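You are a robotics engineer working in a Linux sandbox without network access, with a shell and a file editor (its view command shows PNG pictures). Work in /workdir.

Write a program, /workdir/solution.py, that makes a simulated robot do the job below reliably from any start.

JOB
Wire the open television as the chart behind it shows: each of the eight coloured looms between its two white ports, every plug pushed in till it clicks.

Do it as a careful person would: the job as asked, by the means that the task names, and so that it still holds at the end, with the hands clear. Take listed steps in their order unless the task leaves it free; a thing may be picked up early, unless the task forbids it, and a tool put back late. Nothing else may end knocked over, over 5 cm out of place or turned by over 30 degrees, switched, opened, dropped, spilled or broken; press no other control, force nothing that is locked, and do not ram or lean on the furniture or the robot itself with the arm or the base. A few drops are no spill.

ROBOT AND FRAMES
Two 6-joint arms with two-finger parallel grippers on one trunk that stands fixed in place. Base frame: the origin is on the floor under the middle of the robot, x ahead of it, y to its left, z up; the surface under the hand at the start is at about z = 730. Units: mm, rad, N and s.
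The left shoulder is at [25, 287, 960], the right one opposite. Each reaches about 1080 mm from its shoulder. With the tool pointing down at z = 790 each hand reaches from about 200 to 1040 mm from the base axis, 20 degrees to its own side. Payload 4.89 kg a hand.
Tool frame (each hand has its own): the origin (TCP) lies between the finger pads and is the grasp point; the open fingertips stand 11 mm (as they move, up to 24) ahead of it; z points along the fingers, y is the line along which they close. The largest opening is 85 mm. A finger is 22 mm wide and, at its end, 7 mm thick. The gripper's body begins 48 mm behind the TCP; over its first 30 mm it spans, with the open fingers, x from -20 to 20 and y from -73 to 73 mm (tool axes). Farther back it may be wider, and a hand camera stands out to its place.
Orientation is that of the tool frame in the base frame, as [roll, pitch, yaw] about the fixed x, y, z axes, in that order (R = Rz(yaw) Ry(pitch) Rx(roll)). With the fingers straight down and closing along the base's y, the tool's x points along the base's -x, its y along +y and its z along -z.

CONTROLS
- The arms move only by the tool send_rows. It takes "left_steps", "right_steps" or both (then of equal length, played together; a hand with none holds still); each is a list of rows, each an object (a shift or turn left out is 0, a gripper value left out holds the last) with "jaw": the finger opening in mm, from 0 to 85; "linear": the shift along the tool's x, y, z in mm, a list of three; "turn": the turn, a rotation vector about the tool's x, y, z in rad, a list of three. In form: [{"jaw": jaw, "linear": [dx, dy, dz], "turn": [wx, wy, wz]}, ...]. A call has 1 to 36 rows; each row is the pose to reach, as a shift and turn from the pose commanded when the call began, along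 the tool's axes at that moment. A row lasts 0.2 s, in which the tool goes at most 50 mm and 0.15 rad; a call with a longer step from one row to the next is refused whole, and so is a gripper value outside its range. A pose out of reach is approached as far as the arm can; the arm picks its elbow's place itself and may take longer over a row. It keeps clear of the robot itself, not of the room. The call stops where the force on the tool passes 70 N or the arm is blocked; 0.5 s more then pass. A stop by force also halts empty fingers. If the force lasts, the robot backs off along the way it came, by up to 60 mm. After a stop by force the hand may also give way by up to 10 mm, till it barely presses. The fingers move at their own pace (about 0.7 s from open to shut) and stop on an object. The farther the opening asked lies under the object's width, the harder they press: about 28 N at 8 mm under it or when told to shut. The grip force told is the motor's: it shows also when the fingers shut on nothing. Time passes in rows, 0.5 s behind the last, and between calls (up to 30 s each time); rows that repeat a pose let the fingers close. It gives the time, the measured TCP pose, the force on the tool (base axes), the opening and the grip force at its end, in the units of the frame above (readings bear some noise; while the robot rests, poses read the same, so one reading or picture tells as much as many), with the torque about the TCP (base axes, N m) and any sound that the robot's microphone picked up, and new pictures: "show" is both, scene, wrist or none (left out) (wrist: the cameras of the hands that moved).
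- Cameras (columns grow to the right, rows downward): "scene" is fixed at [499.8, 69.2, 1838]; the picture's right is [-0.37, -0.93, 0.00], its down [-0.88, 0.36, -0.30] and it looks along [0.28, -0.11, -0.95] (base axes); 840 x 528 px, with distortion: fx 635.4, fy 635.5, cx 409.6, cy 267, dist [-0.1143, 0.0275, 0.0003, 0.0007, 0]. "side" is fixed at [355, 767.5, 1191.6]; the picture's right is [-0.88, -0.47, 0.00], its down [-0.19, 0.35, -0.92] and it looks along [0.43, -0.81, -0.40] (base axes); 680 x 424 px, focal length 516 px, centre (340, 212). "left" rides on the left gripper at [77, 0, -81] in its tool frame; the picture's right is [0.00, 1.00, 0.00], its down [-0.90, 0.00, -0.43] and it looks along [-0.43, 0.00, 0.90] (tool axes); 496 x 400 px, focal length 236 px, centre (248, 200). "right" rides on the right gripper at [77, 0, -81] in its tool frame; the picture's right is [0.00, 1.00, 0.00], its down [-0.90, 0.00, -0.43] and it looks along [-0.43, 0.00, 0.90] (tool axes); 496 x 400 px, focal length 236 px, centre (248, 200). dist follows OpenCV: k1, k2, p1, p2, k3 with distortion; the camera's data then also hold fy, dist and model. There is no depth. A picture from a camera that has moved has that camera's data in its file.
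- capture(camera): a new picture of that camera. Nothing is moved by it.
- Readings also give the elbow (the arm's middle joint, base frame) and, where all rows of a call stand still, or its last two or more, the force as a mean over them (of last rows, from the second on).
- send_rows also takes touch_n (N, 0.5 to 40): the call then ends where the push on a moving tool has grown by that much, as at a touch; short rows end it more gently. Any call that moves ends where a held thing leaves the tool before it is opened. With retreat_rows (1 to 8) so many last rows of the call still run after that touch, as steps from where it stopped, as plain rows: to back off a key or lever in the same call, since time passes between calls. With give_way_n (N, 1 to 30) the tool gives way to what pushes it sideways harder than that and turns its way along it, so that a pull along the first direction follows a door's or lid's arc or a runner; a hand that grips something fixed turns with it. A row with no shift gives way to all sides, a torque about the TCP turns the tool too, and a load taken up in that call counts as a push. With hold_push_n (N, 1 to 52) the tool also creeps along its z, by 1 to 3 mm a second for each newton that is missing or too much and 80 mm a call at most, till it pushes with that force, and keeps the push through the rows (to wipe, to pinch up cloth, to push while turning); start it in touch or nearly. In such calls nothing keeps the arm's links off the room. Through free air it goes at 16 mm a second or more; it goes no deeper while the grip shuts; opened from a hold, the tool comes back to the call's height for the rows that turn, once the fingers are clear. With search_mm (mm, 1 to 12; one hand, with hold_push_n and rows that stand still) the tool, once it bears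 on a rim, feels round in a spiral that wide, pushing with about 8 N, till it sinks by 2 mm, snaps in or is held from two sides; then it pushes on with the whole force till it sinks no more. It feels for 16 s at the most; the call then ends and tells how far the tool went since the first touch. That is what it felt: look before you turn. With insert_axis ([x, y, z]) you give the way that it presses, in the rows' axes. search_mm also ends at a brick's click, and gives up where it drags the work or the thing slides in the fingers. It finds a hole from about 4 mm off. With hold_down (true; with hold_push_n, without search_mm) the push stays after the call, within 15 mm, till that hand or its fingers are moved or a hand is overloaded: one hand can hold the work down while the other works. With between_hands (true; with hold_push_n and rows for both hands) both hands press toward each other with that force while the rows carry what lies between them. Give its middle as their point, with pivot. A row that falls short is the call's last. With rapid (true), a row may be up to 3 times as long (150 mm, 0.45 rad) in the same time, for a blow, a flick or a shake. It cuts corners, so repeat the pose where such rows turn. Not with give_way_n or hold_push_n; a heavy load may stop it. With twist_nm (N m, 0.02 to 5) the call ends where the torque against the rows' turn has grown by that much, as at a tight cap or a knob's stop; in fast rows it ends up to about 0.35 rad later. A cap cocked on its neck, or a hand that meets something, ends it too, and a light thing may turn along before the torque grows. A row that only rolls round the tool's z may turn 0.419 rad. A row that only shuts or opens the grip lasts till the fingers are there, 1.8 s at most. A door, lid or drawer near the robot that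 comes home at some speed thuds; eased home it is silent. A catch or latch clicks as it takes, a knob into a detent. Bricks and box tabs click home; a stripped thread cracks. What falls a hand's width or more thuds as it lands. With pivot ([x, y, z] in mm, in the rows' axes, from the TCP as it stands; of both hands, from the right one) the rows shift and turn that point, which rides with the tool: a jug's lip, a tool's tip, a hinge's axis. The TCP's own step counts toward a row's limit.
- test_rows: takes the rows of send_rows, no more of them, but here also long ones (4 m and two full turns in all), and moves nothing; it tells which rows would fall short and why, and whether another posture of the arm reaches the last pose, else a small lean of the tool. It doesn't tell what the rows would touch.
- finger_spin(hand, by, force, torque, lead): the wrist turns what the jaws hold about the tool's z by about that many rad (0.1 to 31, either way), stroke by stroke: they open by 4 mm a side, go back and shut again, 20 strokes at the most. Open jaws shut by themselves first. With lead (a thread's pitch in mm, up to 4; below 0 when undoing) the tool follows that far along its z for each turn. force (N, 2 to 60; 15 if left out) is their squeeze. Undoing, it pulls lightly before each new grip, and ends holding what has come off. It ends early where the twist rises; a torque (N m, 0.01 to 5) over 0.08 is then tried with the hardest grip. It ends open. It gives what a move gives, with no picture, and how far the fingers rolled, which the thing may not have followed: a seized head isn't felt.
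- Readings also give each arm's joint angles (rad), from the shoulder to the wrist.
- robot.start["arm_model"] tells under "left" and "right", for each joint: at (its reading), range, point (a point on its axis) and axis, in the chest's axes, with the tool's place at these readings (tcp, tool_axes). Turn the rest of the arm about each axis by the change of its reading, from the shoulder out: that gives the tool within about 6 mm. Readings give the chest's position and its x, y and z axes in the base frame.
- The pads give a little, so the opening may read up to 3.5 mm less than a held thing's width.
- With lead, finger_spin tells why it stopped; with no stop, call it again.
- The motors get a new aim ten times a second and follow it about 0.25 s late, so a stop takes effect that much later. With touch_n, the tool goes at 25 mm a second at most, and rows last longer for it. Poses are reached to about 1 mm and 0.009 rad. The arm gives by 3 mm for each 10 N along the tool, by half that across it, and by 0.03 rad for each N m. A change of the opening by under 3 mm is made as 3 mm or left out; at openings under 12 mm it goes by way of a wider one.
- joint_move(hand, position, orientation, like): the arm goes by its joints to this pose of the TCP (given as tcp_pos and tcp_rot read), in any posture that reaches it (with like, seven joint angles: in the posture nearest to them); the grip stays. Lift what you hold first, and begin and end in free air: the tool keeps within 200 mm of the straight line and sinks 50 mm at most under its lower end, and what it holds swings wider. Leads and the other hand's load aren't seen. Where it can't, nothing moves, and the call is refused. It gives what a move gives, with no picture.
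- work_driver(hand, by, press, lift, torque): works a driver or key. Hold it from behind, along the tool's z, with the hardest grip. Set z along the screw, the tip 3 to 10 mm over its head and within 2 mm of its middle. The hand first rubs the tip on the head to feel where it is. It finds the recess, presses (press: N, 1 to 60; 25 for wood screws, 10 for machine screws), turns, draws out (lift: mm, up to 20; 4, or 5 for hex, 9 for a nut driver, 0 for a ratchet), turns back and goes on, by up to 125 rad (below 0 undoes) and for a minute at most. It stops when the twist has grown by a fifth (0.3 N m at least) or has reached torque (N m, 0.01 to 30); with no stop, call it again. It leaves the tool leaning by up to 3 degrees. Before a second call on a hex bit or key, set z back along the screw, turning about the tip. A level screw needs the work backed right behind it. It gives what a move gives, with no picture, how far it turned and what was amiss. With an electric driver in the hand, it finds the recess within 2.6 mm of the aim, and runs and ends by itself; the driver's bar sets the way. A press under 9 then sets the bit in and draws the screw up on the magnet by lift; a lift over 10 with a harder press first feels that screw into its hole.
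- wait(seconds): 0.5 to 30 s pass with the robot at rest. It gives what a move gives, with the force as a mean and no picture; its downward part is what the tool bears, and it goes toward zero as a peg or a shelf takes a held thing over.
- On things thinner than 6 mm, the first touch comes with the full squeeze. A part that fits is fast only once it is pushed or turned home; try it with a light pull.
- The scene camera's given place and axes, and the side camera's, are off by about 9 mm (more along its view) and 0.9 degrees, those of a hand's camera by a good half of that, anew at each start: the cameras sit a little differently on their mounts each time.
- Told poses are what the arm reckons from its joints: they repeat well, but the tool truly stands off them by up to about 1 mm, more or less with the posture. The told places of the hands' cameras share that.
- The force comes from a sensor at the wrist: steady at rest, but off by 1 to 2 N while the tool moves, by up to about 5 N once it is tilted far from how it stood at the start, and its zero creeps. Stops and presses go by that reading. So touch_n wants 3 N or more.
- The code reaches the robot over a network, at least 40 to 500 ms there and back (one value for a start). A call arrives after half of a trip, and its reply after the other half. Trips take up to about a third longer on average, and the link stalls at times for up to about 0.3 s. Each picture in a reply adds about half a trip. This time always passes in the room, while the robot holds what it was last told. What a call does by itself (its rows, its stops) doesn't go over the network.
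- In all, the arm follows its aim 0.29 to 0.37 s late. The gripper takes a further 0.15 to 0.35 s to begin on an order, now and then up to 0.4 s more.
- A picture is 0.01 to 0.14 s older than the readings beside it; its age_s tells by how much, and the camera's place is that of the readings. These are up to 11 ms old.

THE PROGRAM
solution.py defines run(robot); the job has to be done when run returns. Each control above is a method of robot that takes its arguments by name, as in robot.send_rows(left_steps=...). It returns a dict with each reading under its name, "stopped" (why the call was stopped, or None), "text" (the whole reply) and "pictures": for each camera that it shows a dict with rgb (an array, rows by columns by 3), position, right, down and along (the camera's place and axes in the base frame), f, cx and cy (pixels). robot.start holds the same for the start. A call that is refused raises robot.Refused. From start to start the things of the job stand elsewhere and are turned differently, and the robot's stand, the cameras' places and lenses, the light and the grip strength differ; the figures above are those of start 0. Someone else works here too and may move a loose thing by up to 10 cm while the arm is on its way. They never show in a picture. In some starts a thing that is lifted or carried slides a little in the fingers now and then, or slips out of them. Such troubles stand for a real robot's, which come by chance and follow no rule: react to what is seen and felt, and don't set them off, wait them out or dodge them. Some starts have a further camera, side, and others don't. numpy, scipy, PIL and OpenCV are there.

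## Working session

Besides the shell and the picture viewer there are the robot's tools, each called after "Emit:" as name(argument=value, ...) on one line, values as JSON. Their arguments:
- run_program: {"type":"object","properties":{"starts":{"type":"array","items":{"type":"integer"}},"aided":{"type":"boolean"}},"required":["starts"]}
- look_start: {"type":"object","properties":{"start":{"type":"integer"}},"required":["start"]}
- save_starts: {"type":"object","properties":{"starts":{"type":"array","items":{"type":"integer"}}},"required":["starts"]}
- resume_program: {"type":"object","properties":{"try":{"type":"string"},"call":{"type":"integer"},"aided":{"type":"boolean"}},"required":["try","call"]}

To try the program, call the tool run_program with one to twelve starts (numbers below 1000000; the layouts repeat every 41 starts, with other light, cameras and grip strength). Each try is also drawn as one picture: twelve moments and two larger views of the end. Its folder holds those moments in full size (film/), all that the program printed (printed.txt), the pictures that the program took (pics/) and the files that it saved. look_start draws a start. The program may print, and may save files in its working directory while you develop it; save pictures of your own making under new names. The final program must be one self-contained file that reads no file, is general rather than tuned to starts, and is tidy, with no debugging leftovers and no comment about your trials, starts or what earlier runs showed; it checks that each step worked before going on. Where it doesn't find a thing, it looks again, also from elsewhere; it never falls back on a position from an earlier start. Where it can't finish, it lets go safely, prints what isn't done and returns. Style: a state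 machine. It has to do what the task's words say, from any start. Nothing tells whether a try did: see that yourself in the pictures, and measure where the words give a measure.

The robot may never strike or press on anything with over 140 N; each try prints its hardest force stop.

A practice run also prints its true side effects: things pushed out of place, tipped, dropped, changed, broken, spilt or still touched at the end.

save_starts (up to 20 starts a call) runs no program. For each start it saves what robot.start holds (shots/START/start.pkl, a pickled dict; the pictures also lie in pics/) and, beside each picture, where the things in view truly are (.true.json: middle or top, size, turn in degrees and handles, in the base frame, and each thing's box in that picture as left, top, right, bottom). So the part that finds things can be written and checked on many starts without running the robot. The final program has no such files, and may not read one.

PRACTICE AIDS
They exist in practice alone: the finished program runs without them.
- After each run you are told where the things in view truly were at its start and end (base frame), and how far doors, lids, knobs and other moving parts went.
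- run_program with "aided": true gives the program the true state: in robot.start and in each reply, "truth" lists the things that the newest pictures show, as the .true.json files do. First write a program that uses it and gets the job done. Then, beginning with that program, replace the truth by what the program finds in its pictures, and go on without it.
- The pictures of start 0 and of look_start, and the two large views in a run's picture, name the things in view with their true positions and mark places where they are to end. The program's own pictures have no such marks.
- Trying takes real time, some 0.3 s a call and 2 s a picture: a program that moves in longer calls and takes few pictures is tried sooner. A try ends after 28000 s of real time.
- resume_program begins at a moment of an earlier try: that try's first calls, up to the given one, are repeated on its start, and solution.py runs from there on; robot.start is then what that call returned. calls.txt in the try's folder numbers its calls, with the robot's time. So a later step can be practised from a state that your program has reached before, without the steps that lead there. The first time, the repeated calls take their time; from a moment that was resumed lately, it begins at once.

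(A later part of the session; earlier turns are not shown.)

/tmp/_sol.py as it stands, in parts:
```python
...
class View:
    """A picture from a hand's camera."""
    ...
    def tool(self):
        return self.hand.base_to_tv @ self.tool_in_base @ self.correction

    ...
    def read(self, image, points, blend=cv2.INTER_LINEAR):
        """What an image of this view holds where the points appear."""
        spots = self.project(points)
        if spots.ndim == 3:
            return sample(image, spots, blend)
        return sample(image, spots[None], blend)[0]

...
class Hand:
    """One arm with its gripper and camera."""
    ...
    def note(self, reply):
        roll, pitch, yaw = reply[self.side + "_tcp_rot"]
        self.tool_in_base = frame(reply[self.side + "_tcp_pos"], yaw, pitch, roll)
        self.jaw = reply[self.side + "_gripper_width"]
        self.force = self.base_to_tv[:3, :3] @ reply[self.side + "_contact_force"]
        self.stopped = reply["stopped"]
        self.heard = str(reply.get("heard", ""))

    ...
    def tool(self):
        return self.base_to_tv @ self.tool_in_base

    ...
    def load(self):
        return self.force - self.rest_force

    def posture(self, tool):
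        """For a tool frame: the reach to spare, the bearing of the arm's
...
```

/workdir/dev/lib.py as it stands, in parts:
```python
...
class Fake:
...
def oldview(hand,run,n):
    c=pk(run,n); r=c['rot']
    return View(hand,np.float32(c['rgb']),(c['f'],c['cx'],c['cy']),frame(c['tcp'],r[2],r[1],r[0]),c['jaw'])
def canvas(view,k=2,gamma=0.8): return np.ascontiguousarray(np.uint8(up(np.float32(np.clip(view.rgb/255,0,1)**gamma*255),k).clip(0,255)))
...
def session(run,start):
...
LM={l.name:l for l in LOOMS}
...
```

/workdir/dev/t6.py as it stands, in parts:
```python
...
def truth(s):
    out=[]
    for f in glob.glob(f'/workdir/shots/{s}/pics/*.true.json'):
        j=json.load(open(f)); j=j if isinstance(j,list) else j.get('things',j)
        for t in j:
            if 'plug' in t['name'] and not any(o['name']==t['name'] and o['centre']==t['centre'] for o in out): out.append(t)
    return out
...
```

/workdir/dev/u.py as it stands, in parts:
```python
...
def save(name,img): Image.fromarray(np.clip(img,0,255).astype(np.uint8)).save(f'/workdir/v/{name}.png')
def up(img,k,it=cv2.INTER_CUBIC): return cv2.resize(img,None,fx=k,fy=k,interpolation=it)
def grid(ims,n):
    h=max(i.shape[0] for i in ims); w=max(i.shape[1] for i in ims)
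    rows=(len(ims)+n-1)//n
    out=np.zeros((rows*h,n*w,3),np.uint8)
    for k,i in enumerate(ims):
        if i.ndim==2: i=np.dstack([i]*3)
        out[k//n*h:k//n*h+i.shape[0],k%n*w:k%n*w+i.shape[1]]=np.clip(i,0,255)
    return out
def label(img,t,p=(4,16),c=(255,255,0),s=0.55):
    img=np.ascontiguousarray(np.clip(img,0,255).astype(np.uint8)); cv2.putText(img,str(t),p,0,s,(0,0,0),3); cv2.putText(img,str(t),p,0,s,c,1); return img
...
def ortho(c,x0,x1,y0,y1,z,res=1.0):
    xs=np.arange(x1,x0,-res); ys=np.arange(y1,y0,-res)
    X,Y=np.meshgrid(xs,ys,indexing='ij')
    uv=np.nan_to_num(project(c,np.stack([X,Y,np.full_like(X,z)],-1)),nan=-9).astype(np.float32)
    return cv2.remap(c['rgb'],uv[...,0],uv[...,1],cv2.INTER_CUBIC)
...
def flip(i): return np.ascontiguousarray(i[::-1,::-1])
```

View /workdir/start0/pics/000_scene.png

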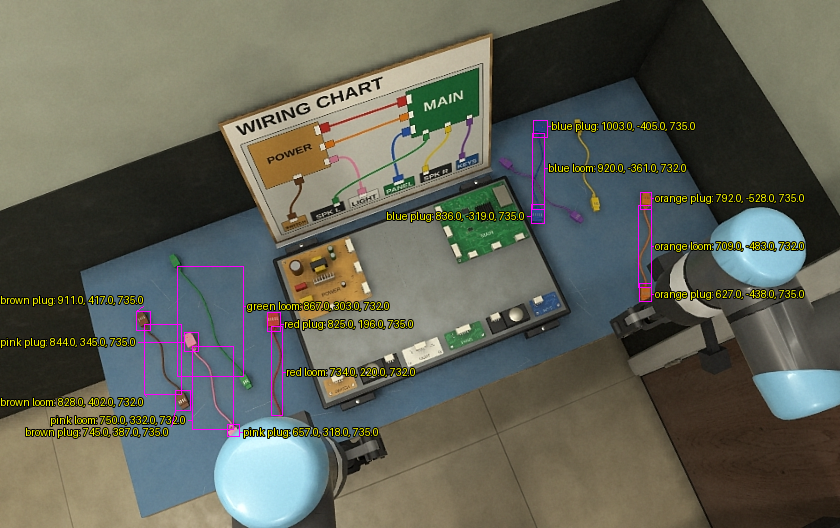

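```bash
cd /workdir && cat dev/t6.py dev/t8.py dev/t9.py; cat dev/e5.py dev/e6.py | head -150; ls runs/009_start1 runs/005_start0 runs/008_start0 v
```

```text
from lib import *
import re,ast
def truth(s):
    out=[]
    for f in glob.glob(f'/workdir/shots/{s}/pics/*.true.json'):
        j=json.load(open(f)); j=j if isinstance(j,list) else j.get('things',j)
        for t in j:
            if 'plug' in t['name'] and not any(o['name']==t['name'] and o['centre']==t['centre'] for o in out): out.append(t)
    return out
if __name__=='__main__':

  for s in (1,5,13,14,29,31):
    H,view=session(9,s)
    for side,cal,ns in (('left',range(2,7),range(7,12)),('right',range(13,18),range(18,23))):
        h=H[side]; g=h.gain/h.gain.mean(); ref={}
        for nm,(x0,x1,y0,y1),z in [('pow',(15,30,100,205),768),('main',(25,60,-205,-90),768),('light',(-125,-110,12,68),768),('bench',(-100,100,240*h.sign,500*h.sign),730)]:
            x,y=np.meshgrid(np.linspace(x0,x1,20),np.linspace(y0,y1,20)); A=[]
            for n in (cal if nm!='bench' else ns):
                v=view(n); P=v.project(np.dstack([x,y,x*0+z])); A.append(v.sample(v.rgb,P)[v.sample(v.clear,P)>250])
            ref[nm]=np.median(np.vstack(A),0)*g
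        k=200/ref['light'].mean(); txt=f'{s} {side} k{k:.2f} '+' '.join(f'{n}{np.int32(c*k)}' for n,c in ref.items())
        C={}
        for t in truth(s):
            p=apply(h.base_to_tv,t['centre']); a=np.radians(t['yaw']+90) if 'yaw' in t else 0
            if p[1]*h.sign<0: continue
            for n in ns:
                v=view(n); P=v.project((p+[0,0,5]-7*heading(a))[None,None])
                if v.sample(v.clear,P)[0,0]>250: C.setdefault(t['name'][:-5],[]).append(v.sample(cv2.blur(v.rgb,(3,3)),P)[0,0]*g*k)
        print(txt,'|',' '.join(f'{n}{np.int32(np.median(c,0))}' for n,c in C.items()))
from lib import *
from t6 import truth
ims=[];E=[]
for s in (1,5,13,14,29,31):
    H,view=session(9,s)
    for n in (10,11,21,22):
        v=view(n); c=Colours(v)
        for t in truth(s):
            p=apply(v.hand.base_to_tv,t['centre']); l=LM[t['name'][:-5]]
            if not v.shows(p+box_corners((-14,14),(-14,14),(0,))).all() or norm(p-v.camera[:3,3])>215: continue
            t0=time.time(); g,sc=seek_plug(c,l,p+np.random.uniform(-4,4,3),plug_evidence(c,l))
            P,q=fit_plug([c],l,g,[4,4,1.5,.08,.1,.2]); a=rpy(P)
            e=P[:3,3]-p; print(s,n,l.name,round(sc,2),round(q,2),e,round((a[0]-t['yaw']+90)%360-180),a[1:].round(),t['tilt'],t['centre'][2],colour_agrees(v,l,P),round(time.time()-t0,2))
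            ims.append(crop(v,l,P,txt=f'{s} {n} {sc:.2f} {q:.2f}'))
save('t',grid(ims[:30],6))
import lib
from lib import *
from t6 import truth
D=[]
for s in (1,5,13,14,29,31):
    H,view=session(9,s)
    for n in (10,11,21,22):
        v=view(n); c=Colours(v)
        for t in truth(s):
            p=apply(v.hand.base_to_tv,t['centre']); l=LM[t['name'][:-5]]
            if t['tilt']!=90 or t['centre'][2]!=735 or not v.shows(p+box_corners((-14,14),(-14,14),(0,))).all() or norm(p-v.camera[:3,3])>200: continue
            g,sc=seek_plug(c,l,p,plug_evidence(c,l)); P,q=fit_plug([c],l,g,[4,4,.01,1e-4,1e-4,.2])
            if q>.55: D.append((c,l,P))
            else: print(s,n,l.name,sc,q)
        c.labels=None
print(len(D))
R={}
for c,l,P in D:
    v=c.view; eye=apply(inv(P),v.camera[:3,3]); e,vis=plug_edges(l,eye,True); vis&=v.shows(apply(P,e.points))
    m=match_edges(v,e,vis,inv(v.camera)@P,2,c.likeness(l)); r=-m.misses(inv(v.camera)@P)
    for p,n,x in zip(m.points,m.normals,r):
        i=np.argmin(norm(e.points-p,axis=1)); al=int(np.argmax(abs(e.along[i])))
        ax=1 if al==0 else 0 if al==1 else 1
        d=np.eye(3)[ax]*(np.sign(p[1]) if ax==1 else 1); g=(v.project(apply(P,p+.1*d))-v.project(apply(P,p)))@n*10
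        if abs(g)<.8: continue
        key=(['side','cross','vert'][al],round(p[0],1) if al==1 else ('nose' if p[0]>5.6 else 'body'),round(p[2],1) if al!=2 else 0,int(e.kind[i]))
        R.setdefault(key,[]).append(x/g)
for k in sorted(R,key=str):
    if len(R[k])>25: print(k,len(R[k]),np.percentile(R[k],[25,50,75]).round(2))
def run(robot):
    L=Arm(robot,'left'); Rr=Arm(robot,'right'); rad=np.radians
    Rr.go([560,-330,900],down(np.radians(55),np.radians(30)))
    # brown: lay along the strip, then turn in
    pick(L,[745,387,735],rad(190),rad(10),17)
    L.go(L.p+[0,0,230],L.R)
    L.go(TV0+[-55,90,960],down(rad(-90)),hold=3); plugs(robot,'brown')
    L.go(TV0+[-55,120,880],down(rad(-90)),step=20)
    L.go(TV0+[-55,190,800],down(rad(-90)),step=20,hold=1); plugs(robot,'brown')
    port=TV0+[-97,187,773.4]
    L.go(port+[25,0,20],down(0),hold=1); plugs(robot,'brown')
    L.go(port+[25,0,20],down(0),hold=1)
    push(L,np.pi)
    L.go(L.p+[2,0,0],L.R,jaw=32,hold=3)
    L.go(L.p+[30,-60,90],L.R,jaw=85,hold=1); L.shot('g0'); plugs(robot,'brown')
    # pink: flip
    L.go([666,320,850],down(0))
    pick(L,[657,318,735],rad(188),rad(8),17)
    L.go(L.p+[0,0,220],L.R)
    L.go([620,320,940],down(0,rad(-65)),hold=3); plugs(robot,'pink','side')
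    L.go([660,320,890],down(0,rad(-65)),step=15); plugs(robot,'pink','side')
    L.go([780,320,790],down(0,rad(-65)),step=15,hold=1); plugs(robot,'pink','side')
    L.go(L.p,L.R,jaw=50,hold=3)
    L.go([760,320,900],down(0),jaw=85,hold=1); L.shot('g1'); plugs(robot,'pink','side')
def run(robot):
    L=Arm(robot,'left'); Rr=Arm(robot,'right'); rad=np.radians
    L.go([700,320,820],down(0),jaw=60,hold=1); L.shot('g0')
    pick(L,[629,319,735],rad(181),rad(1),17); L.shot('g1')
    L.go(L.p+[0,0,230],L.R,verbose=False)
    port=TV0+[-97,40,773.4]
    L.go(port+[80,-20,200],down(0),verbose=False)
    L.go(port+[25,0,20],down(0),hold=1,step=25); L.go(port+[25,0,20],down(0),hold=1);plugs(robot,'pink')
    push(L,np.pi,14); L.shot('g2')
    L.go(L.p+[2,0,0],L.R,jaw=32,hold=3)
    L.go(L.p+[30,0,90],L.R,jaw=85,hold=1); L.shot('g3'); plugs(robot,'pink')
runs/005_start0:
calls.txt
film
film.png
g0.pkl
g1.pkl
g2.pkl
g6.pkl
g7.pkl
g8.pkl
h3.pkl
h4.pkl
h5.pkl
h6.pkl
pics
printed.txt
s0.pkl
s1.pkl
s2.pkl
s3.pkl
s4.pkl
s5.pkl
s6.pkl
solution.py

runs/008_start0:
calls.txt
film
film.png
g0.pkl
g1.pkl
g2.pkl
g3.pkl
pics
printed.txt
solution.py

runs/009_start1:
cal.pkl
calls.txt
film
film.png
pics
printed.txt
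solution.py
v001_first.pkl
v002_cal.pkl
v003_cal.pkl
v004_cal.pkl
v005_cal.pkl
v006_cal.pkl
v007_survey.pkl
v008_survey.pkl
v009_survey.pkl
v010_close.pkl
v011_close.pkl
v012_room.pkl
v013_cal.pkl
v014_cal.pkl
v015_cal.pkl
v016_cal.pkl
v017_cal.pkl
v018_survey.pkl
v019_survey.pkl
v020_survey.pkl
v021_close.pkl
v022_close.pkl
v023_room.pkl

v:
a.png
b.png
b0.png
b1.png
b2.png
t.png
t2.png
```

```bash
cd /workdir/dev && cat > t10.py <<'E'
from lib import *
tv=np.load('tvs.npy'); print(tv.shape, tv[:3])
for part in range(2):
    ims=[]
    for s in range(20*part,20*part+20):
        st=load(s); c=st['pictures']['scene']
        x,y=tv[s][:2]
        im=ortho(c,x-220,x+270,y-590,y+590,733,2.4)
        ims.append(label(im,f'{s} {x:.0f} {y:.0f}'))
    save(f'b{part}',grid(ims,3))
E
python t10.py
```

```text
(40, 4) [[  0.78 778.   -62.     0.  ]
 [  0.72 778.   -71.     0.  ]
 [  0.75 784.   -56.     0.  ]]
```

```bash
cd /workdir/dev && sed -i 's/x,y=tv\[s\]\[:2\]/x,y=tv[s][1:3]/' t10.py && python t10.py
```

```text
(40, 4) [[  0.78 778.   -62.     0.  ]
 [  0.72 778.   -71.     0.  ]
 [  0.75 784.   -56.     0.  ]]
```

View /workdir/v/b0.png

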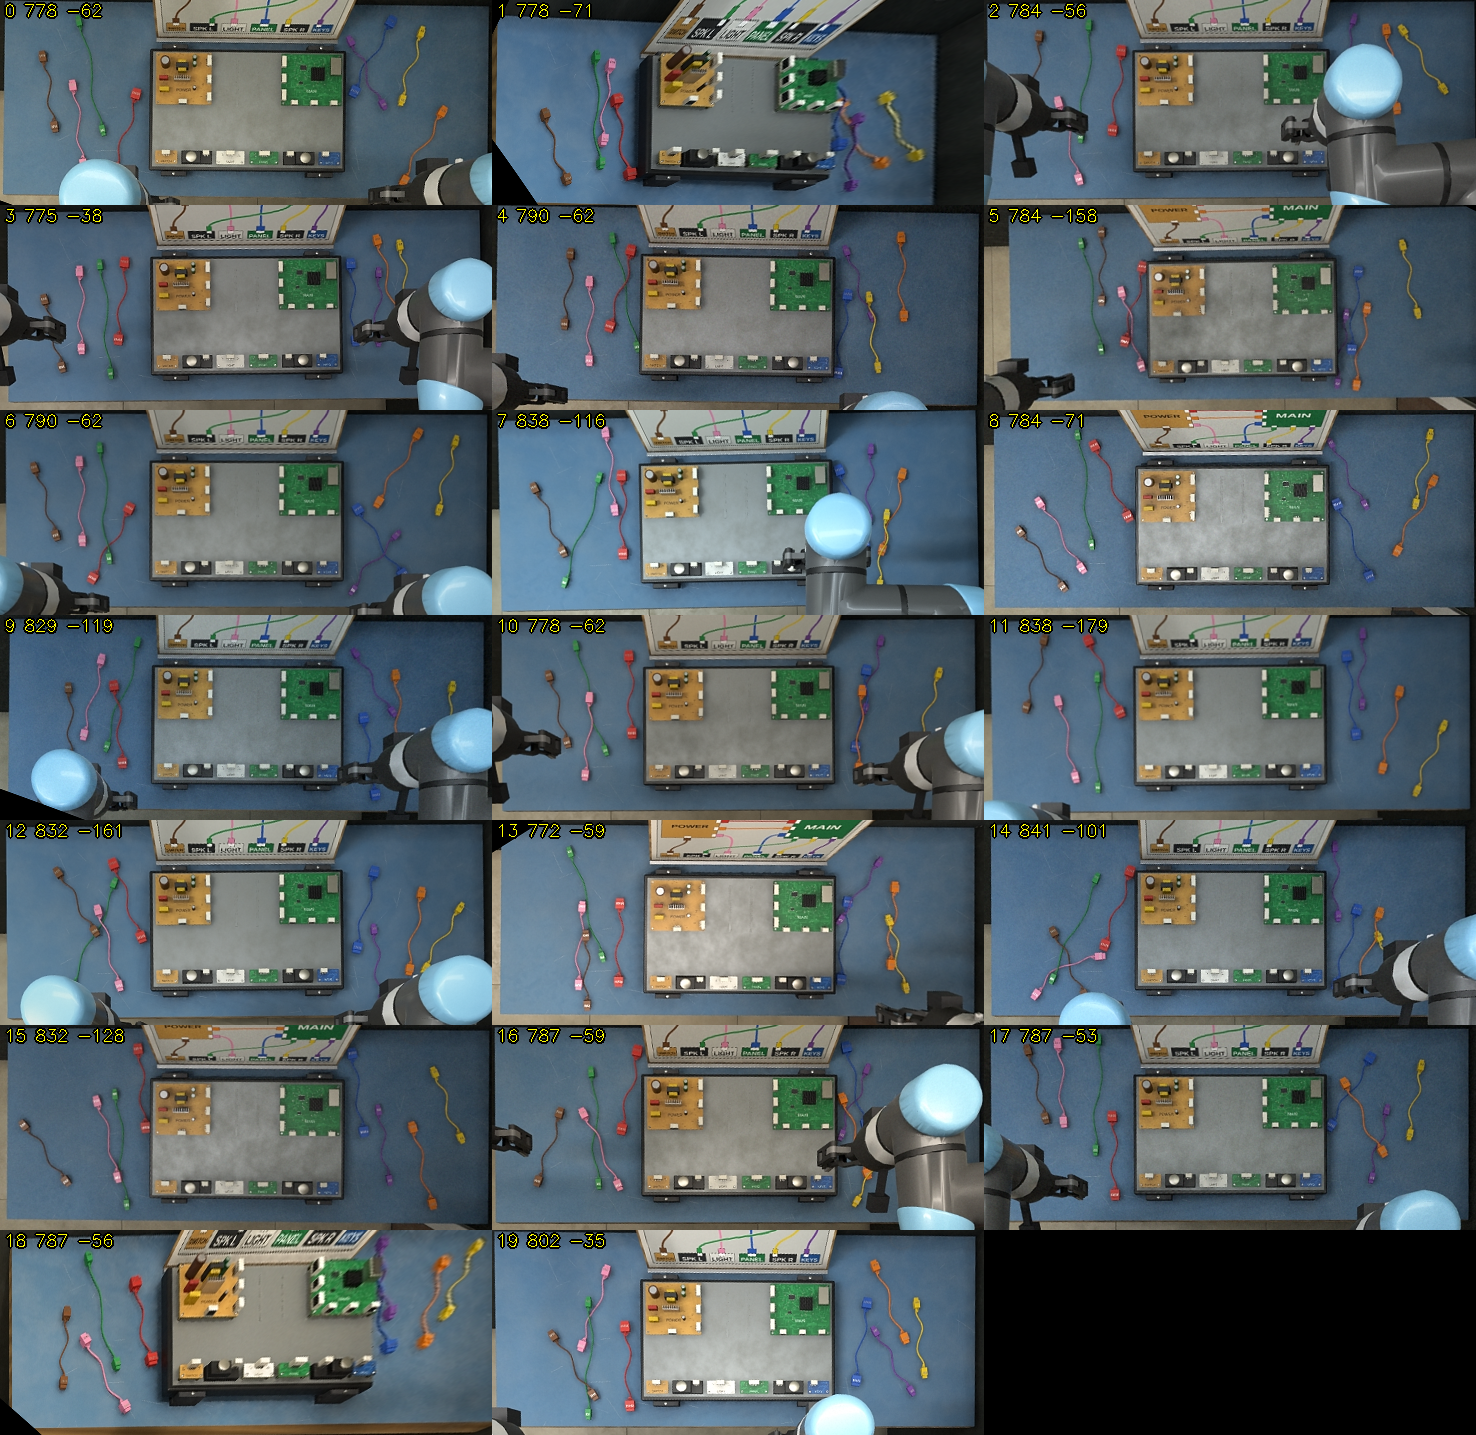

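View /workdir/v/b1.png

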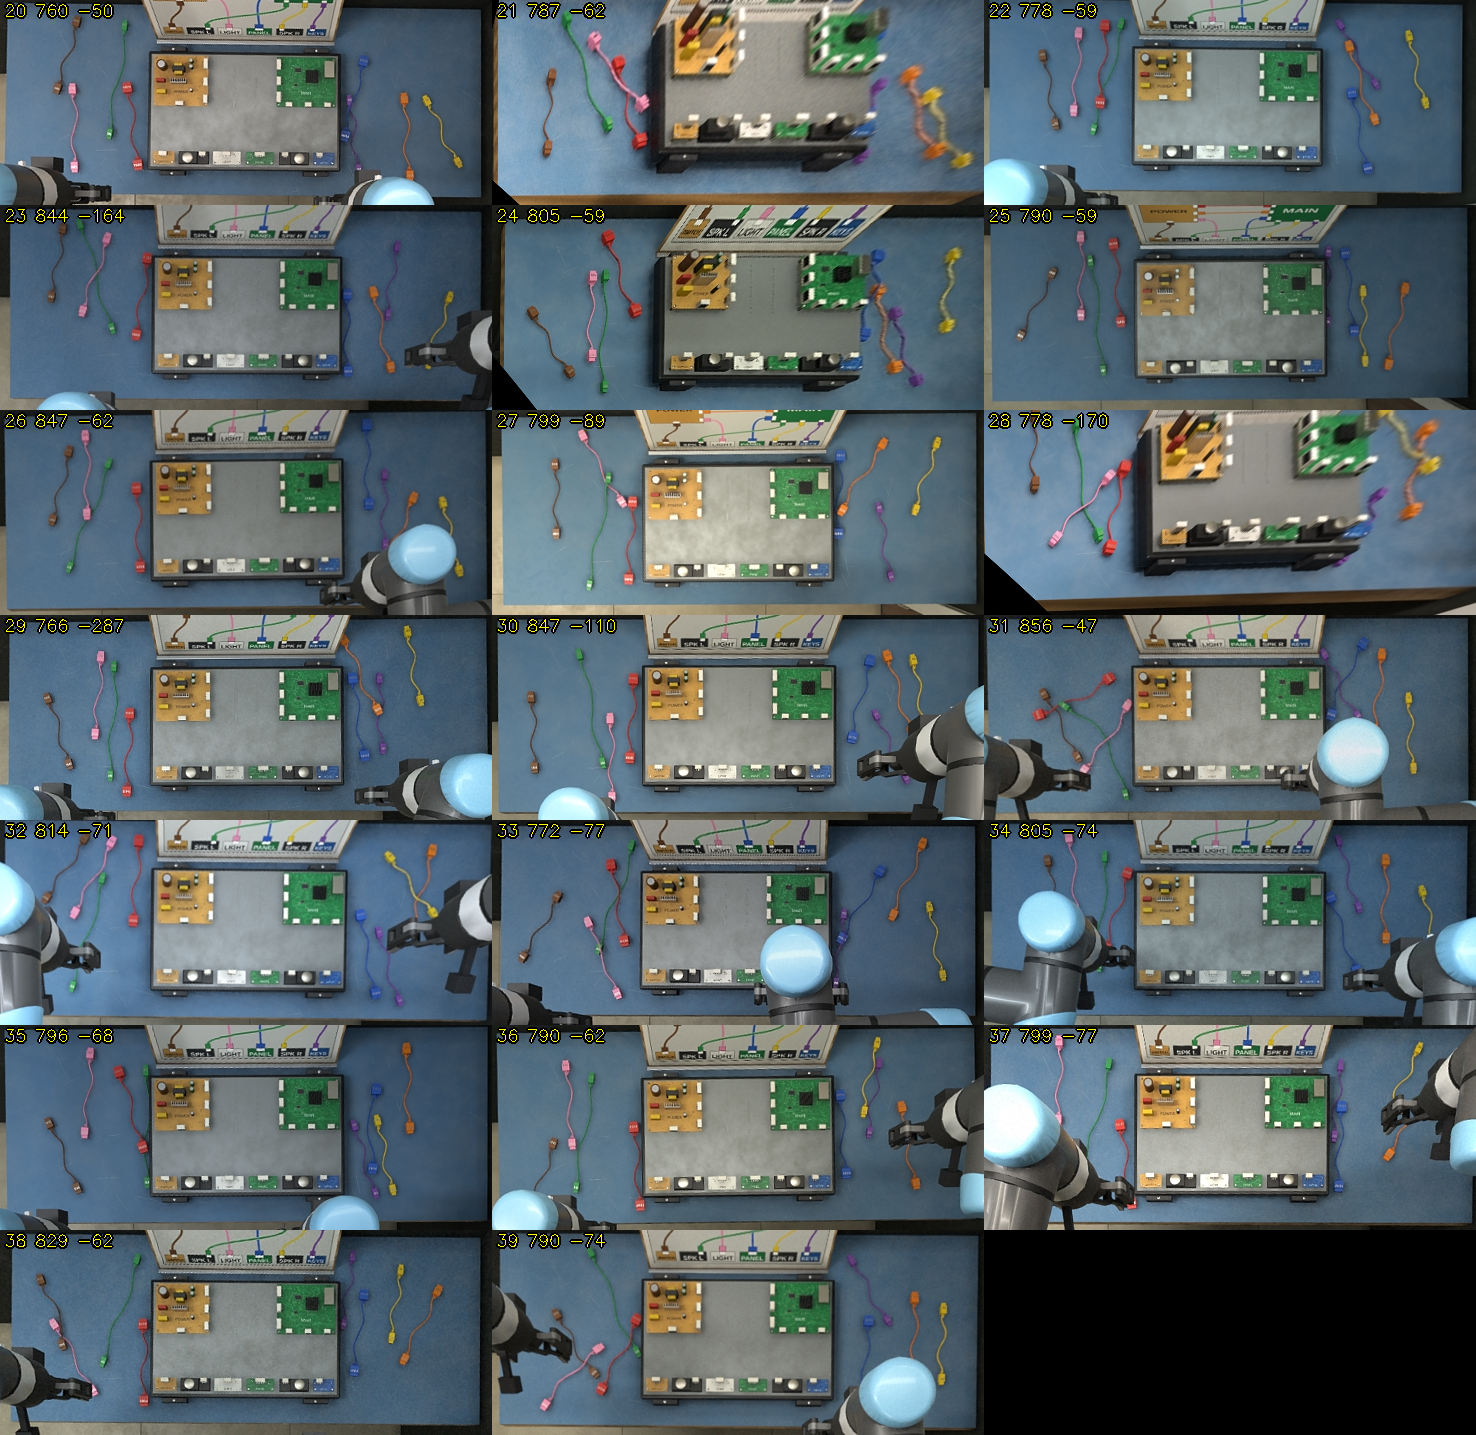

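```bash
cd /workdir/dev && sed -n 1,200p base.py | head -90; grep -v "^\s*$" ../runs/008_start0/printed.txt | cut -c1-170 | head -40; grep -n "push\|snap" ../runs/007_start41/printed.txt | cut -c1-150 | head -20
```

```text
import numpy as np, pickle, time
from scipy.spatial.transform import Rotation as Rot
def down(yaw, tilt=0.0):
    """tool down; yaw = direction of -x tool (camera looks that way)"""
    R0=np.diag([-1.0,1.0,-1.0])
    return Rot.from_euler('z',yaw).as_matrix()@Rot.from_euler('y',-tilt).as_matrix()@R0
class Arm:
    def __init__(s,robot,side):
        s.robot=robot; s.side=side; s.sync(robot.start); s.log=[]
    def sync(s,r):
        s.p=np.array(r[s.side+'_tcp_pos'],float); s.R=Rot.from_euler('xyz',r[s.side+'_tcp_rot']).as_matrix(); s.r=r
    def rows(s,p,R,step=45,ang=0.14,jaw=None,hold=0):
        d=s.R.T@(np.array(p,float)-s.p); w=Rot.from_matrix(s.R.T@R).as_rotvec()
        n=int(max(1,np.ceil(np.linalg.norm(d)/step),np.ceil(np.linalg.norm(w)/ang)))
        rows=[{'linear':(d*k/n).tolist(),'turn':(w*k/n).tolist()} for k in range(1,n+1)]
        rows+= [dict(rows[-1]) for _ in range(hold)]
        if jaw is not None:
            for r in rows: r['jaw']=jaw
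        return rows
    def go(s,p,R=None,step=45,ang=0.14,jaw=None,hold=0,verbose=True,**kw):
        R=s.R if R is None else R
        r=s.robot.send_rows(**{s.side+'_steps':s.rows(p,R,step,ang,jaw,hold)},**kw)
        s.r=r
        s.sync(r)
        if verbose: s.say(p,r)
        return r
    def say(s,p,r):
        print(s.side,'t',r['time'],'aim',np.round(p,1),'at',r[s.side+'_tcp_pos'],r[s.side+'_tcp_rot'],'F',r[s.side+'_contact_force'],'T',r[s.side+'_torque'],'w',r[s.side+'_gripper_width'],r[s.side+'_grip_force'],'stop',r['stopped'],{k:v for k,v in r.items() if not k.startswith(('left_','right_','chest')) and 'allow' not in k and k not in('time','text','pictures','stopped','truth')})
    def shot(s,name):
        r=s.robot.capture(camera=s.side)
        pic=r['pictures'][s.side]
        pic=dict(pic); pic['tcp']=s.r[s.side+'_tcp_pos']; pic['rot']=s.r[s.side+'_tcp_rot']; pic['jaw']=s.r[s.side+'_gripper_width']; pic['q']=s.r[s.side+'_joint angles']
        pickle.dump(pic,open(name+'.pkl','wb'))
        return r
def cap(robot,cam,name):
    r=robot.capture(camera=cam); pickle.dump(dict(r['pictures'][cam]),open(name+'.pkl','wb')); return r
def tr(r,col):
    for t in r.get('truth',[]):
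        if col in t['name'] and 'plug' in t['name']: print('   truth',t)
def d2(a): return np.array([np.cos(a),np.sin(a),0])
TV0=np.array([784.2,-65.75,0])
def plugs(robot,col,cam='scene'):
    r=robot.capture(camera=cam); tr(r,col)
    return [t for t in r['truth'] if t['name']==col+' plug']
def pick(A,c,a,yaw,w,floor=730):
    """c centre, a nose direction angle"""
    c=np.array(c,float)-9*d2(a)
    A.go([c[0],c[1],floor+80],down(yaw),jaw=w+14,verbose=False)
    A.go([c[0],c[1],floor+35],down(yaw),hold=1,verbose=False)
    A.go([c[0],c[1],floor+25],down(yaw),hold=1,verbose=False)
    A.go(A.p,A.R,jaw=0,hold=3)
def push(A,a,n=30):
    for k in range(n):
        r=A.go(A.p+2*d2(a),A.R,hold=0)
        if r.get('heard') or np.linalg.norm(r[A.side+'_contact_force'])>38: break
left t 55.0 aim [700 320 820] at [699.9, 319.8, 819.0] [3.138, 0.003, -3.14] F [0.2, -1.0, 0.6] T [0.13, 0.0, -0.01] w 60.1 0.0 stop None {}
left t 60.4 aim [637.6 319.  755.3] at [637.6, 319.0, 755.3] [-3.136, -0.005, -3.117] F [-0.1, -0.2, 0.8] T [0.0, -0.06, 0.0] w 16.8 27.9 stop None {}
left t 67.5 aim [712.2 -25.8 793.4] at [712.1, -26.2, 793.1] [-3.14, 0.0, 3.141] F [0.1, -1.7, 1.1] T [0.23, 0.0, -0.01] w 16.8 28.1 stop None {}
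left t 68.6 aim [712.2 -25.8 793.4] at [712.3, -26.0, 793.3] [-3.138, -0.002, 3.141] F [0.1, -1.1, 0.9] T [0.16, 0.0, -0.01] w 16.8 27.6 stop None {}
   truth {'name': 'pink plug', 'centre': [889.0, -47.0, 765.0], 'size': [17.0, 10.0, 25.0], 'yaw': 82.0, 'tilt': 90, 'foot_top_z': [760.0, 770.0]}
   truth {'name': 'pink plug', 'centre': [703.0, -26.0, 774.0], 'size': [17.0, 10.0, 25.0], 'yaw': -90.0, 'tilt': 93, 'foot_top_z': [768.0, 780.0]}
left t 69.5 aim [710.3 -26.  793.3] at [711.3, -25.7, 793.6] [-3.138, 0.0, 3.141] F [0.4, -1.3, 0.9] T [0.18, 0.04, -0.02] w 16.8 28.0 stop None {}
left t 70.4 aim [709.3 -25.7 793.6] at [709.1, -25.7, 792.8] [-3.138, 0.0, 3.141] F [0.1, 0.3, -2.2] T [0.02, -0.15, -0.03] w 16.8 27.9 stop None {}
left t 71.3 aim [707.1 -25.7 792.8] at [708.2, -25.7, 792.6] [-3.138, 0.003, -3.141] F [3.8, 0.6, -2.5] T [-0.01, -0.08, -0.04] w 16.8 27.9 stop None {}
left t 72.2 aim [706.2 -25.7 792.6] at [707.4, -25.2, 792.9] [-3.136, 0.009, -3.14] F [8.1, -1.4, -3.5] T [0.14, -0.14, 0.02] w 16.8 27.6 stop None {}
left t 73.1 aim [705.4 -25.2 792.9] at [706.3, -25.1, 793.1] [-3.136, 0.011, -3.14] F [10.1, -1.2, -2.7] T [0.12, -0.15, -0.02] w 16.8 28.0 stop None {}
left t 74.0 aim [704.3 -25.1 793.1] at [704.8, -24.8, 793.0] [-3.136, 0.012, -3.138] F [12.4, -1.7, -2.3] T [0.02, -0.2, 0.02] w 16.8 27.8 stop None {}
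left t 74.8 aim [702.8 -24.8 793. ] at [704.4, -24.8, 793.1] [-3.136, 0.017, -3.138] F [17.0, -1.3, -3.7] T [0.12, -0.35, 0.02] w 16.8 27.7 stop None {}
left t 75.7 aim [702.4 -24.8 793.1] at [701.8, -24.9, 793.0] [-3.136, 0.016, -3.138] F [14.5, -0.9, -4.6] T [0.03, -0.33, -0.01] w 16.8 28.3 stop None {'heard': 'snap'}
left t 77.3 aim [703.8 -24.9 793. ] at [698.5, -25.8, 794.1] [-3.14, 0.005, -3.14] F [0.3, -0.9, -0.6] T [0.09, 0.03, -0.01] w 32.0 0.0 stop None {}
left t 79.4 aim [728.5 -25.8 884.1] at [729.2, -26.0, 883.5] [3.14, 0.0, -3.14] F [0.1, -0.7, 0.9] T [0.08, 0.01, -0.02] w 84.6 0.1 stop None {}
   truth {'name': 'pink plug', 'centre': [879.0, -45.0, 765.0], 'size': [17.0, 10.0, 25.0], 'yaw': 82.0, 'tilt': 90, 'foot_top_z': [760.0, 770.0]}
   truth {'name': 'pink plug', 'centre': [693.0, -25.0, 773.0], 'size': [17.0, 10.0, 25.0], 'yaw': -90.0, 'tilt': 91, 'foot_top_z': [768.0, 778.0]}
21:left t 29.2 aim [700.7 121.6 793.5] at [701.0, 121.6, 793.3] [3.142, 0.007, 3.142] F [7.7, 0.3, -1.9] T [-0.03, -0.2, 0.0] w 16.8 43.8 stop None {'
```

```bash
cd /workdir/dev && cat > t11.py <<'E'
from lib import *
b,ms=pickle.load(open('cal0.pkl','rb')) if True else None
print(type(ms))
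rb=Fake(0); h=Hand(rb,'left'); h.base_to_tv=b; h.mount=ms[0] if not isinstance(ms,dict) else ms['left']
ims=[]
for run,n in [(5,'g0'),(5,'g1'),(5,'g2'),(5,'g6'),(5,'g7'),(5,'g8'),(8,'g1'),(8,'g2')]:
    v=oldview(h,run,n); im=v.rgb[110:270,168:328]
    ims.append(label(flip(up(im,3)),f'{run} {n} {v.jaw:.1f}'))
save('t',grid(ims,4))
print(h.shoulder,h.arm_length,h.wrist_offset,h.wrist_length,h.hand_length)
E
python t11.py
```

```text
<class 'list'>
[ 59.9 419.8 960.1] 816.9529763024391 133.94201999999999 99.97655999999996 242.13569999999999
```

View /workdir/v/t.png

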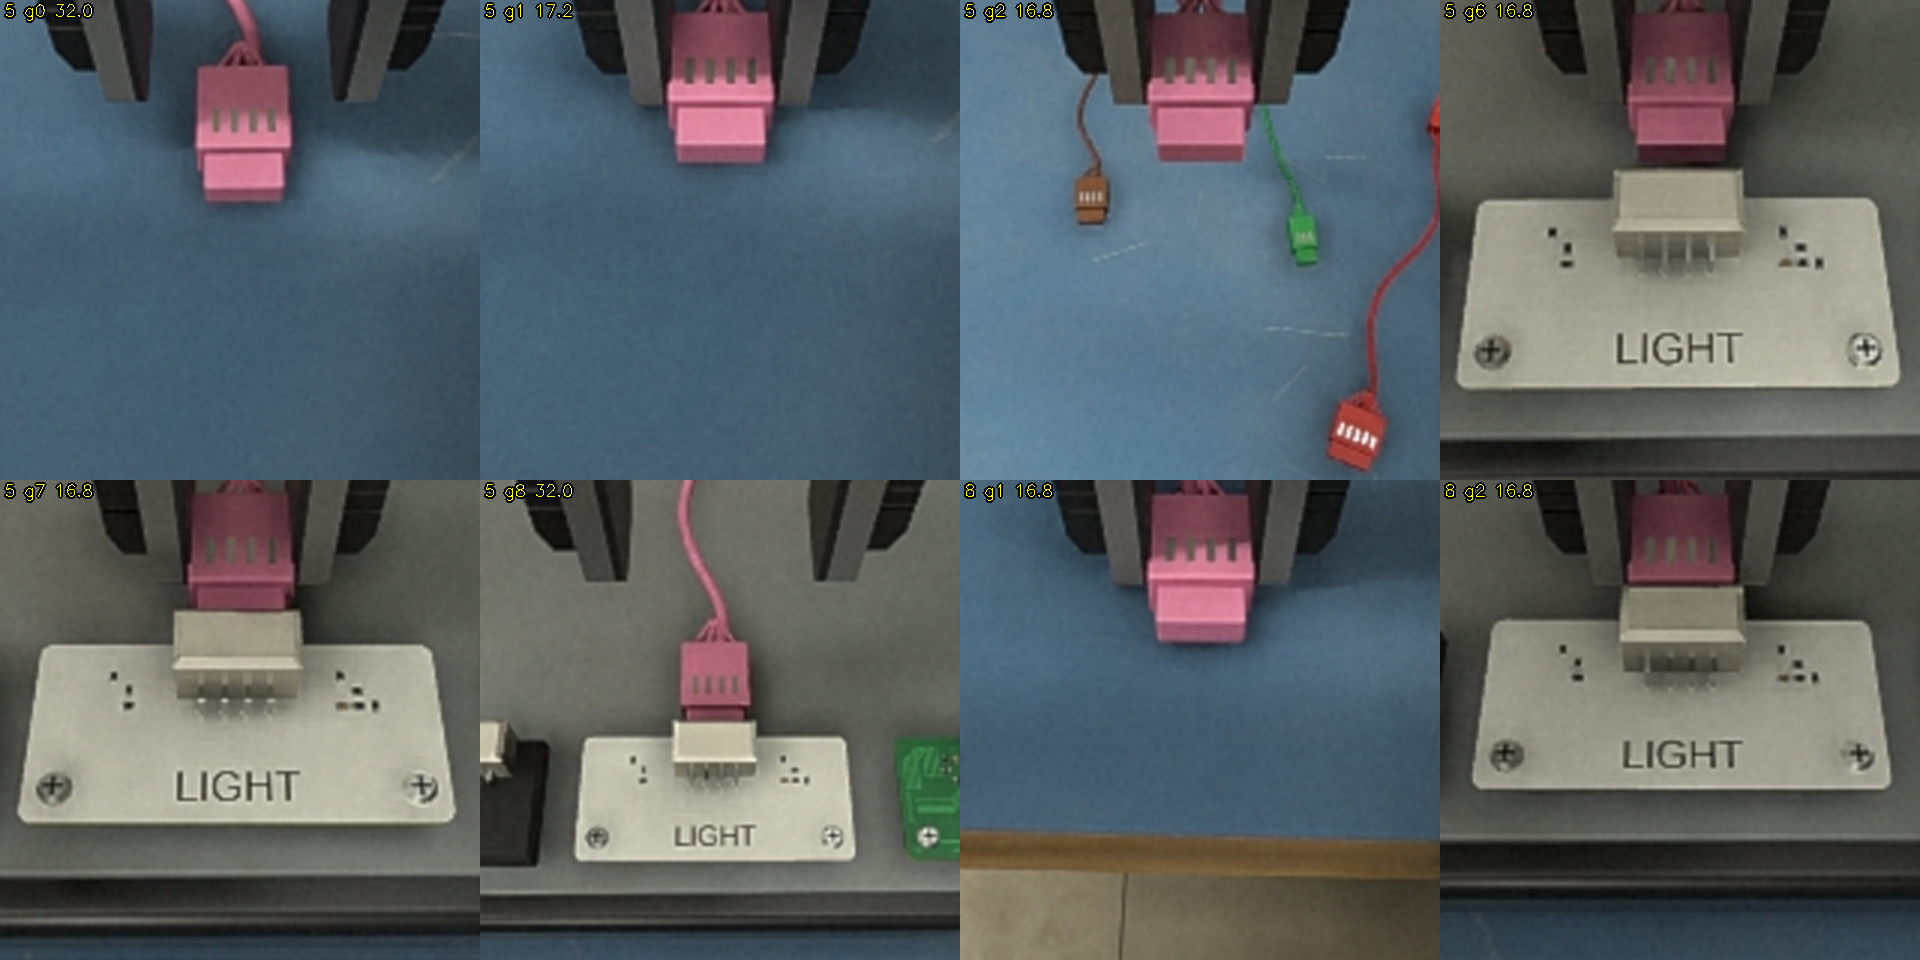

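```bash
cd /workdir/dev && cat > t12.py <<'E'
from lib import *
for s in (1,5,13,14,29,31):
    H,view=session(9,s)
    v=view(20); sl,b,t,hs=v.hand.posture(v.tool); print(s,inv(v.hand.base_to_tv)[:2,3],v.tool[:3,3],round(sl),np.degrees([b,t]),hs[2])
ims=[flip(canvas(session(9,s)[1](23),1)) for s in (1,13,31)]
save('t',grid(ims,3))
E
python t12.py; grep -i -v "^\[" ../runs/009_start1/calls.txt | tail -22 | cut -c1-200
```

```text
1 [783.647 -64.715] [  19.39  -420.884  880.101] 163 [-15.366 105.073] [-112.959 -523.088 1121.929]
5 [ 783.847 -165.083] [  19.712 -420.6    880.005] 148 [-22.601 112.237] [-124.394 -505.119 1121.802]
13 [783.386 -64.63 ] [  19.514 -420.403  880.205] 162 [-15.504 105.225] [-112.74  -523.647 1122.264]
14 [ 833.96  -115.523] [  20.054 -420.339  879.903] 108 [-17.789 107.888] [-116.125 -516.785 1121.804]
29 [ 784.07  -265.132] [  20.644 -419.992  879.394] 119 [-29.435 119.758] [-133.138 -487.53  1121.199]
31 [833.698 -65.122] [  20.015 -420.321  879.901] 112 [-14.493 104.475] [-109.962 -524.974 1122.084]
32 46.7 s capture
33 49.5 s send_rows
34 49.5 s capture
35 54.7 s send_rows
36 56.6 s send_rows
37 56.6 s capture
38 59.6 s send_rows
39 59.6 s capture
40 63.2 s send_rows
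41 63.2 s capture
42 64.8 s send_rows
43 64.9 s capture
44 66.6 s send_rows
45 66.7 s capture
46 70.1 s send_rows
47 71.6 s send_rows
48 71.7 s capture
49 73.5 s send_rows
50 73.6 s capture
51 75.8 s send_rows
52 75.8 s capture
53 78.6 s send_rows
```

View /workdir/runs/009_start13/film.png

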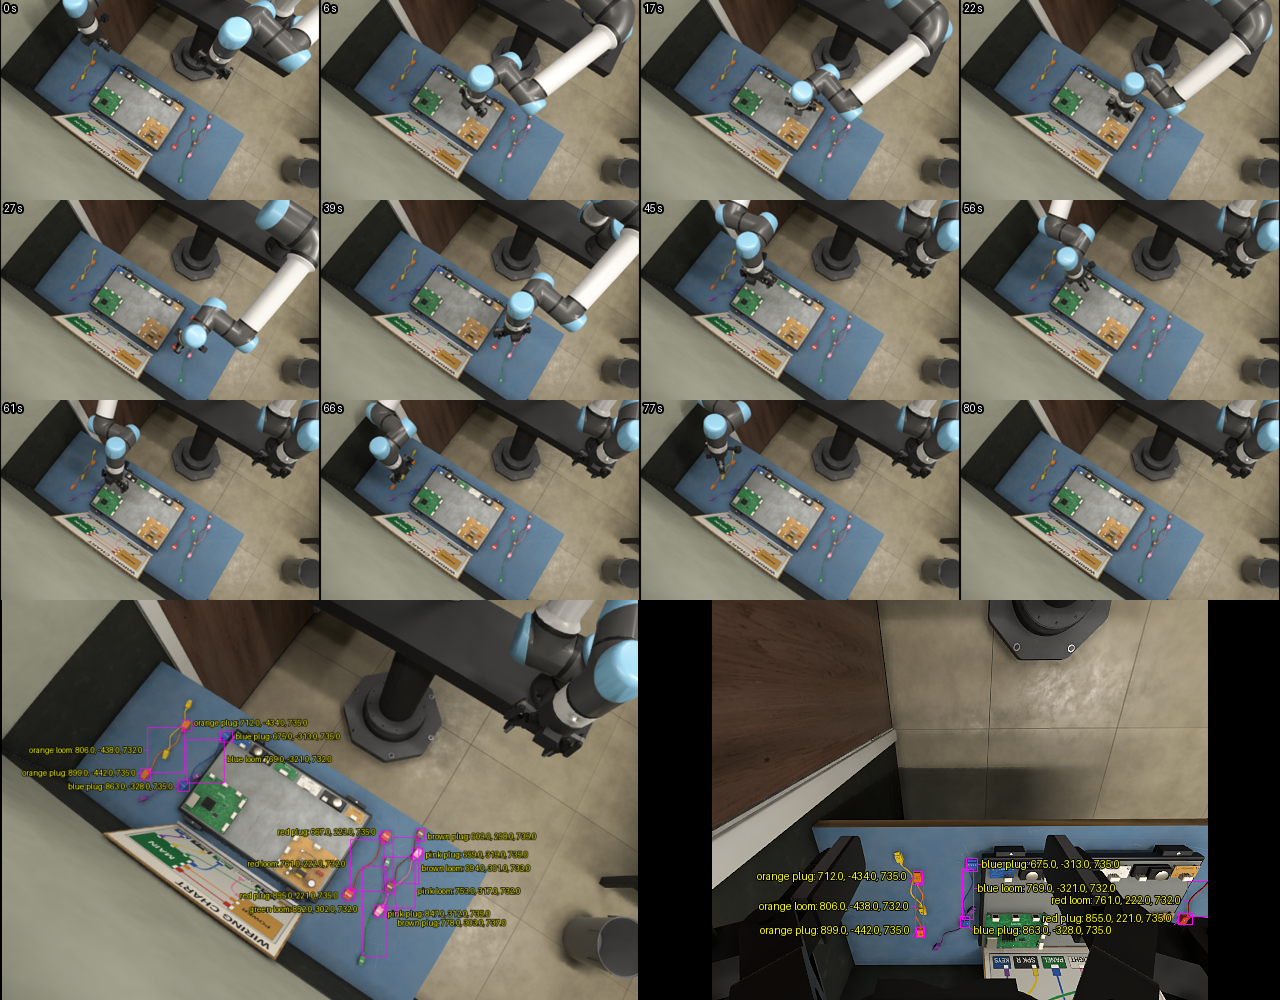

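```bash
cd /workdir/dev && cat > t12.py <<'E'
from lib import *
ims=[]
for s in (1,13,31,5,14,29):
    H,view=session(9,s); h=H['right']; st=load(s); p=st['pictures']['right']; h.note(st)
    v=View(h,np.float32(p['rgb']),(p['f'],p['cx'],p['cy']),h.tool_in_base,85)
    x,y=np.mgrid[400:-900:-2.5,-200:-900:-2.5]
    im=v.read(v.rgb,np.dstack([x,y,x*0])); im=np.ascontiguousarray(np.uint8((im/255).clip(0,1)**.5*255))
    for Y in (-575,-625,-675): c=int((-200-Y)/2.5); im[::6,c]=(255,255,0)
    ims.append(label(im,s))
save('t',grid(ims,6))
E
python t12.py
```

```text
(no output)
```

View /workdir/v/t.png

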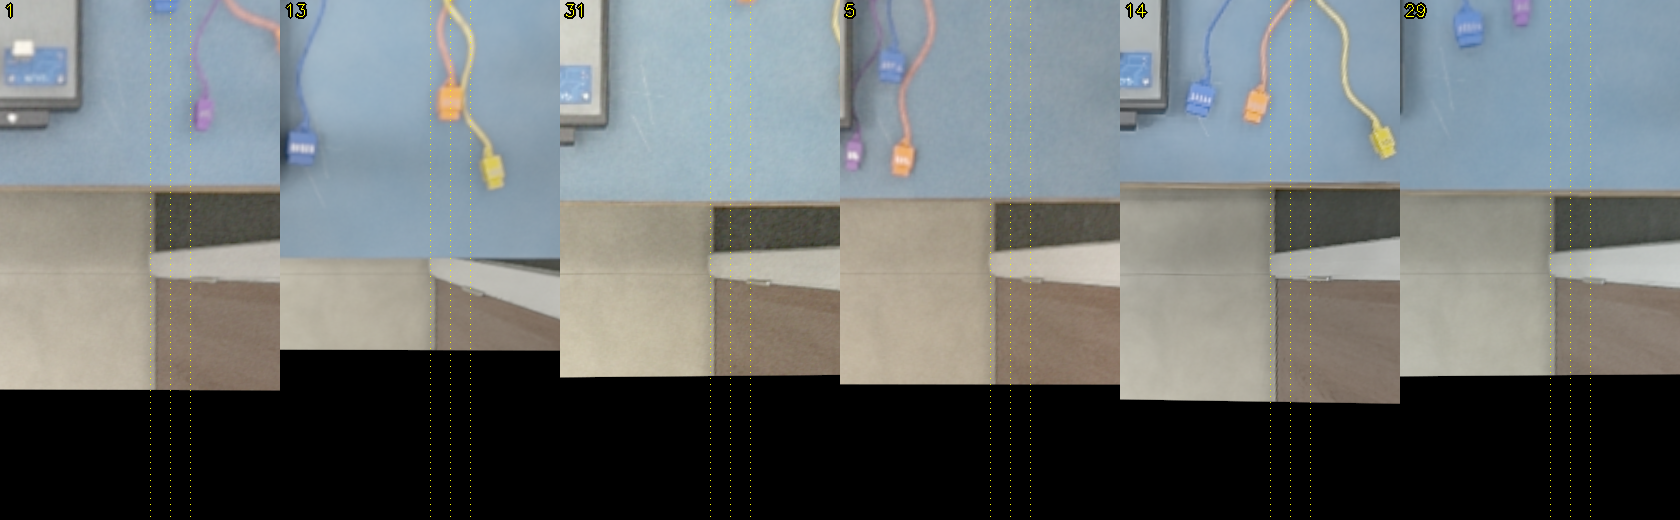

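```bash
cd /workdir/dev && cat > t13.py <<'E'
from lib import *
from t6 import truth
tv=np.load('tvs.npy')
for s in range(40):
    x=784 if tv[s][1]<812 else 834; y=min((-65,-115,-165,-265),key=lambda v:abs(v-tv[s][2]))
    T=truth(s); out=[]
    for nm in ('red','blue','pink','orange','brown'):
        ps=[t for t in T if t['name']==nm+' plug']
        P=[(t['centre'][0]-x,t['centre'][1]-y,t['centre'][2]-735,t['tilt']) for t in ps]
        g=[abs(p[1])-LM[nm].width/2-226 if abs(p[0])<150 else 99 for p in P]
        if P and (max(g)<22 or min(-p[1] for p in P)>405): out.append(f'{nm} '+' '.join(f'({p[0]:.0f},{p[1]:.0f})' for p in P))
        out+= [f'[{nm} z{p[2]:.0f} t{p[3]}]' for p in P if abs(p[2])>1 or abs(p[3]-90)>4]
    print(s,x,y,'; '.join(out))
E
python t13.py
```

```text
0 784 -65 
1 784 -65 
2 784 -65 
3 784 -65 
4 784 -65 
5 784 -165 
6 784 -65 
7 834 -115 
8 784 -65 
9 834 -115 
10 784 -65 [pink z3 t90]
11 834 -165 
12 834 -165 [brown z3 t94]
13 784 -65 [brown z2 t92]
14 834 -115 
15 834 -115 [pink z2 t90]
16 784 -65 
17 784 -65 
18 784 -65 [blue z0 t85]
19 784 -65 
20 784 -65 
21 784 -65 
22 784 -65 [red z2 t90]
23 834 -165 blue (-132,-248) (57,-246)
24 784 -65 
25 784 -65 
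26 834 -65 [pink z2 t93]
27 784 -65 
28 784 -165 
29 784 -265 [orange z2 t91]
30 834 -115 
31 834 -65 
32 834 -65 
33 784 -65 
34 784 -65 
35 784 -65 [red z3 t92]
36 784 -65 
37 784 -65 
38 834 -65 red (-148,246) (40,251)
39 784 -65 orange (-79,-426) (109,-422)
```

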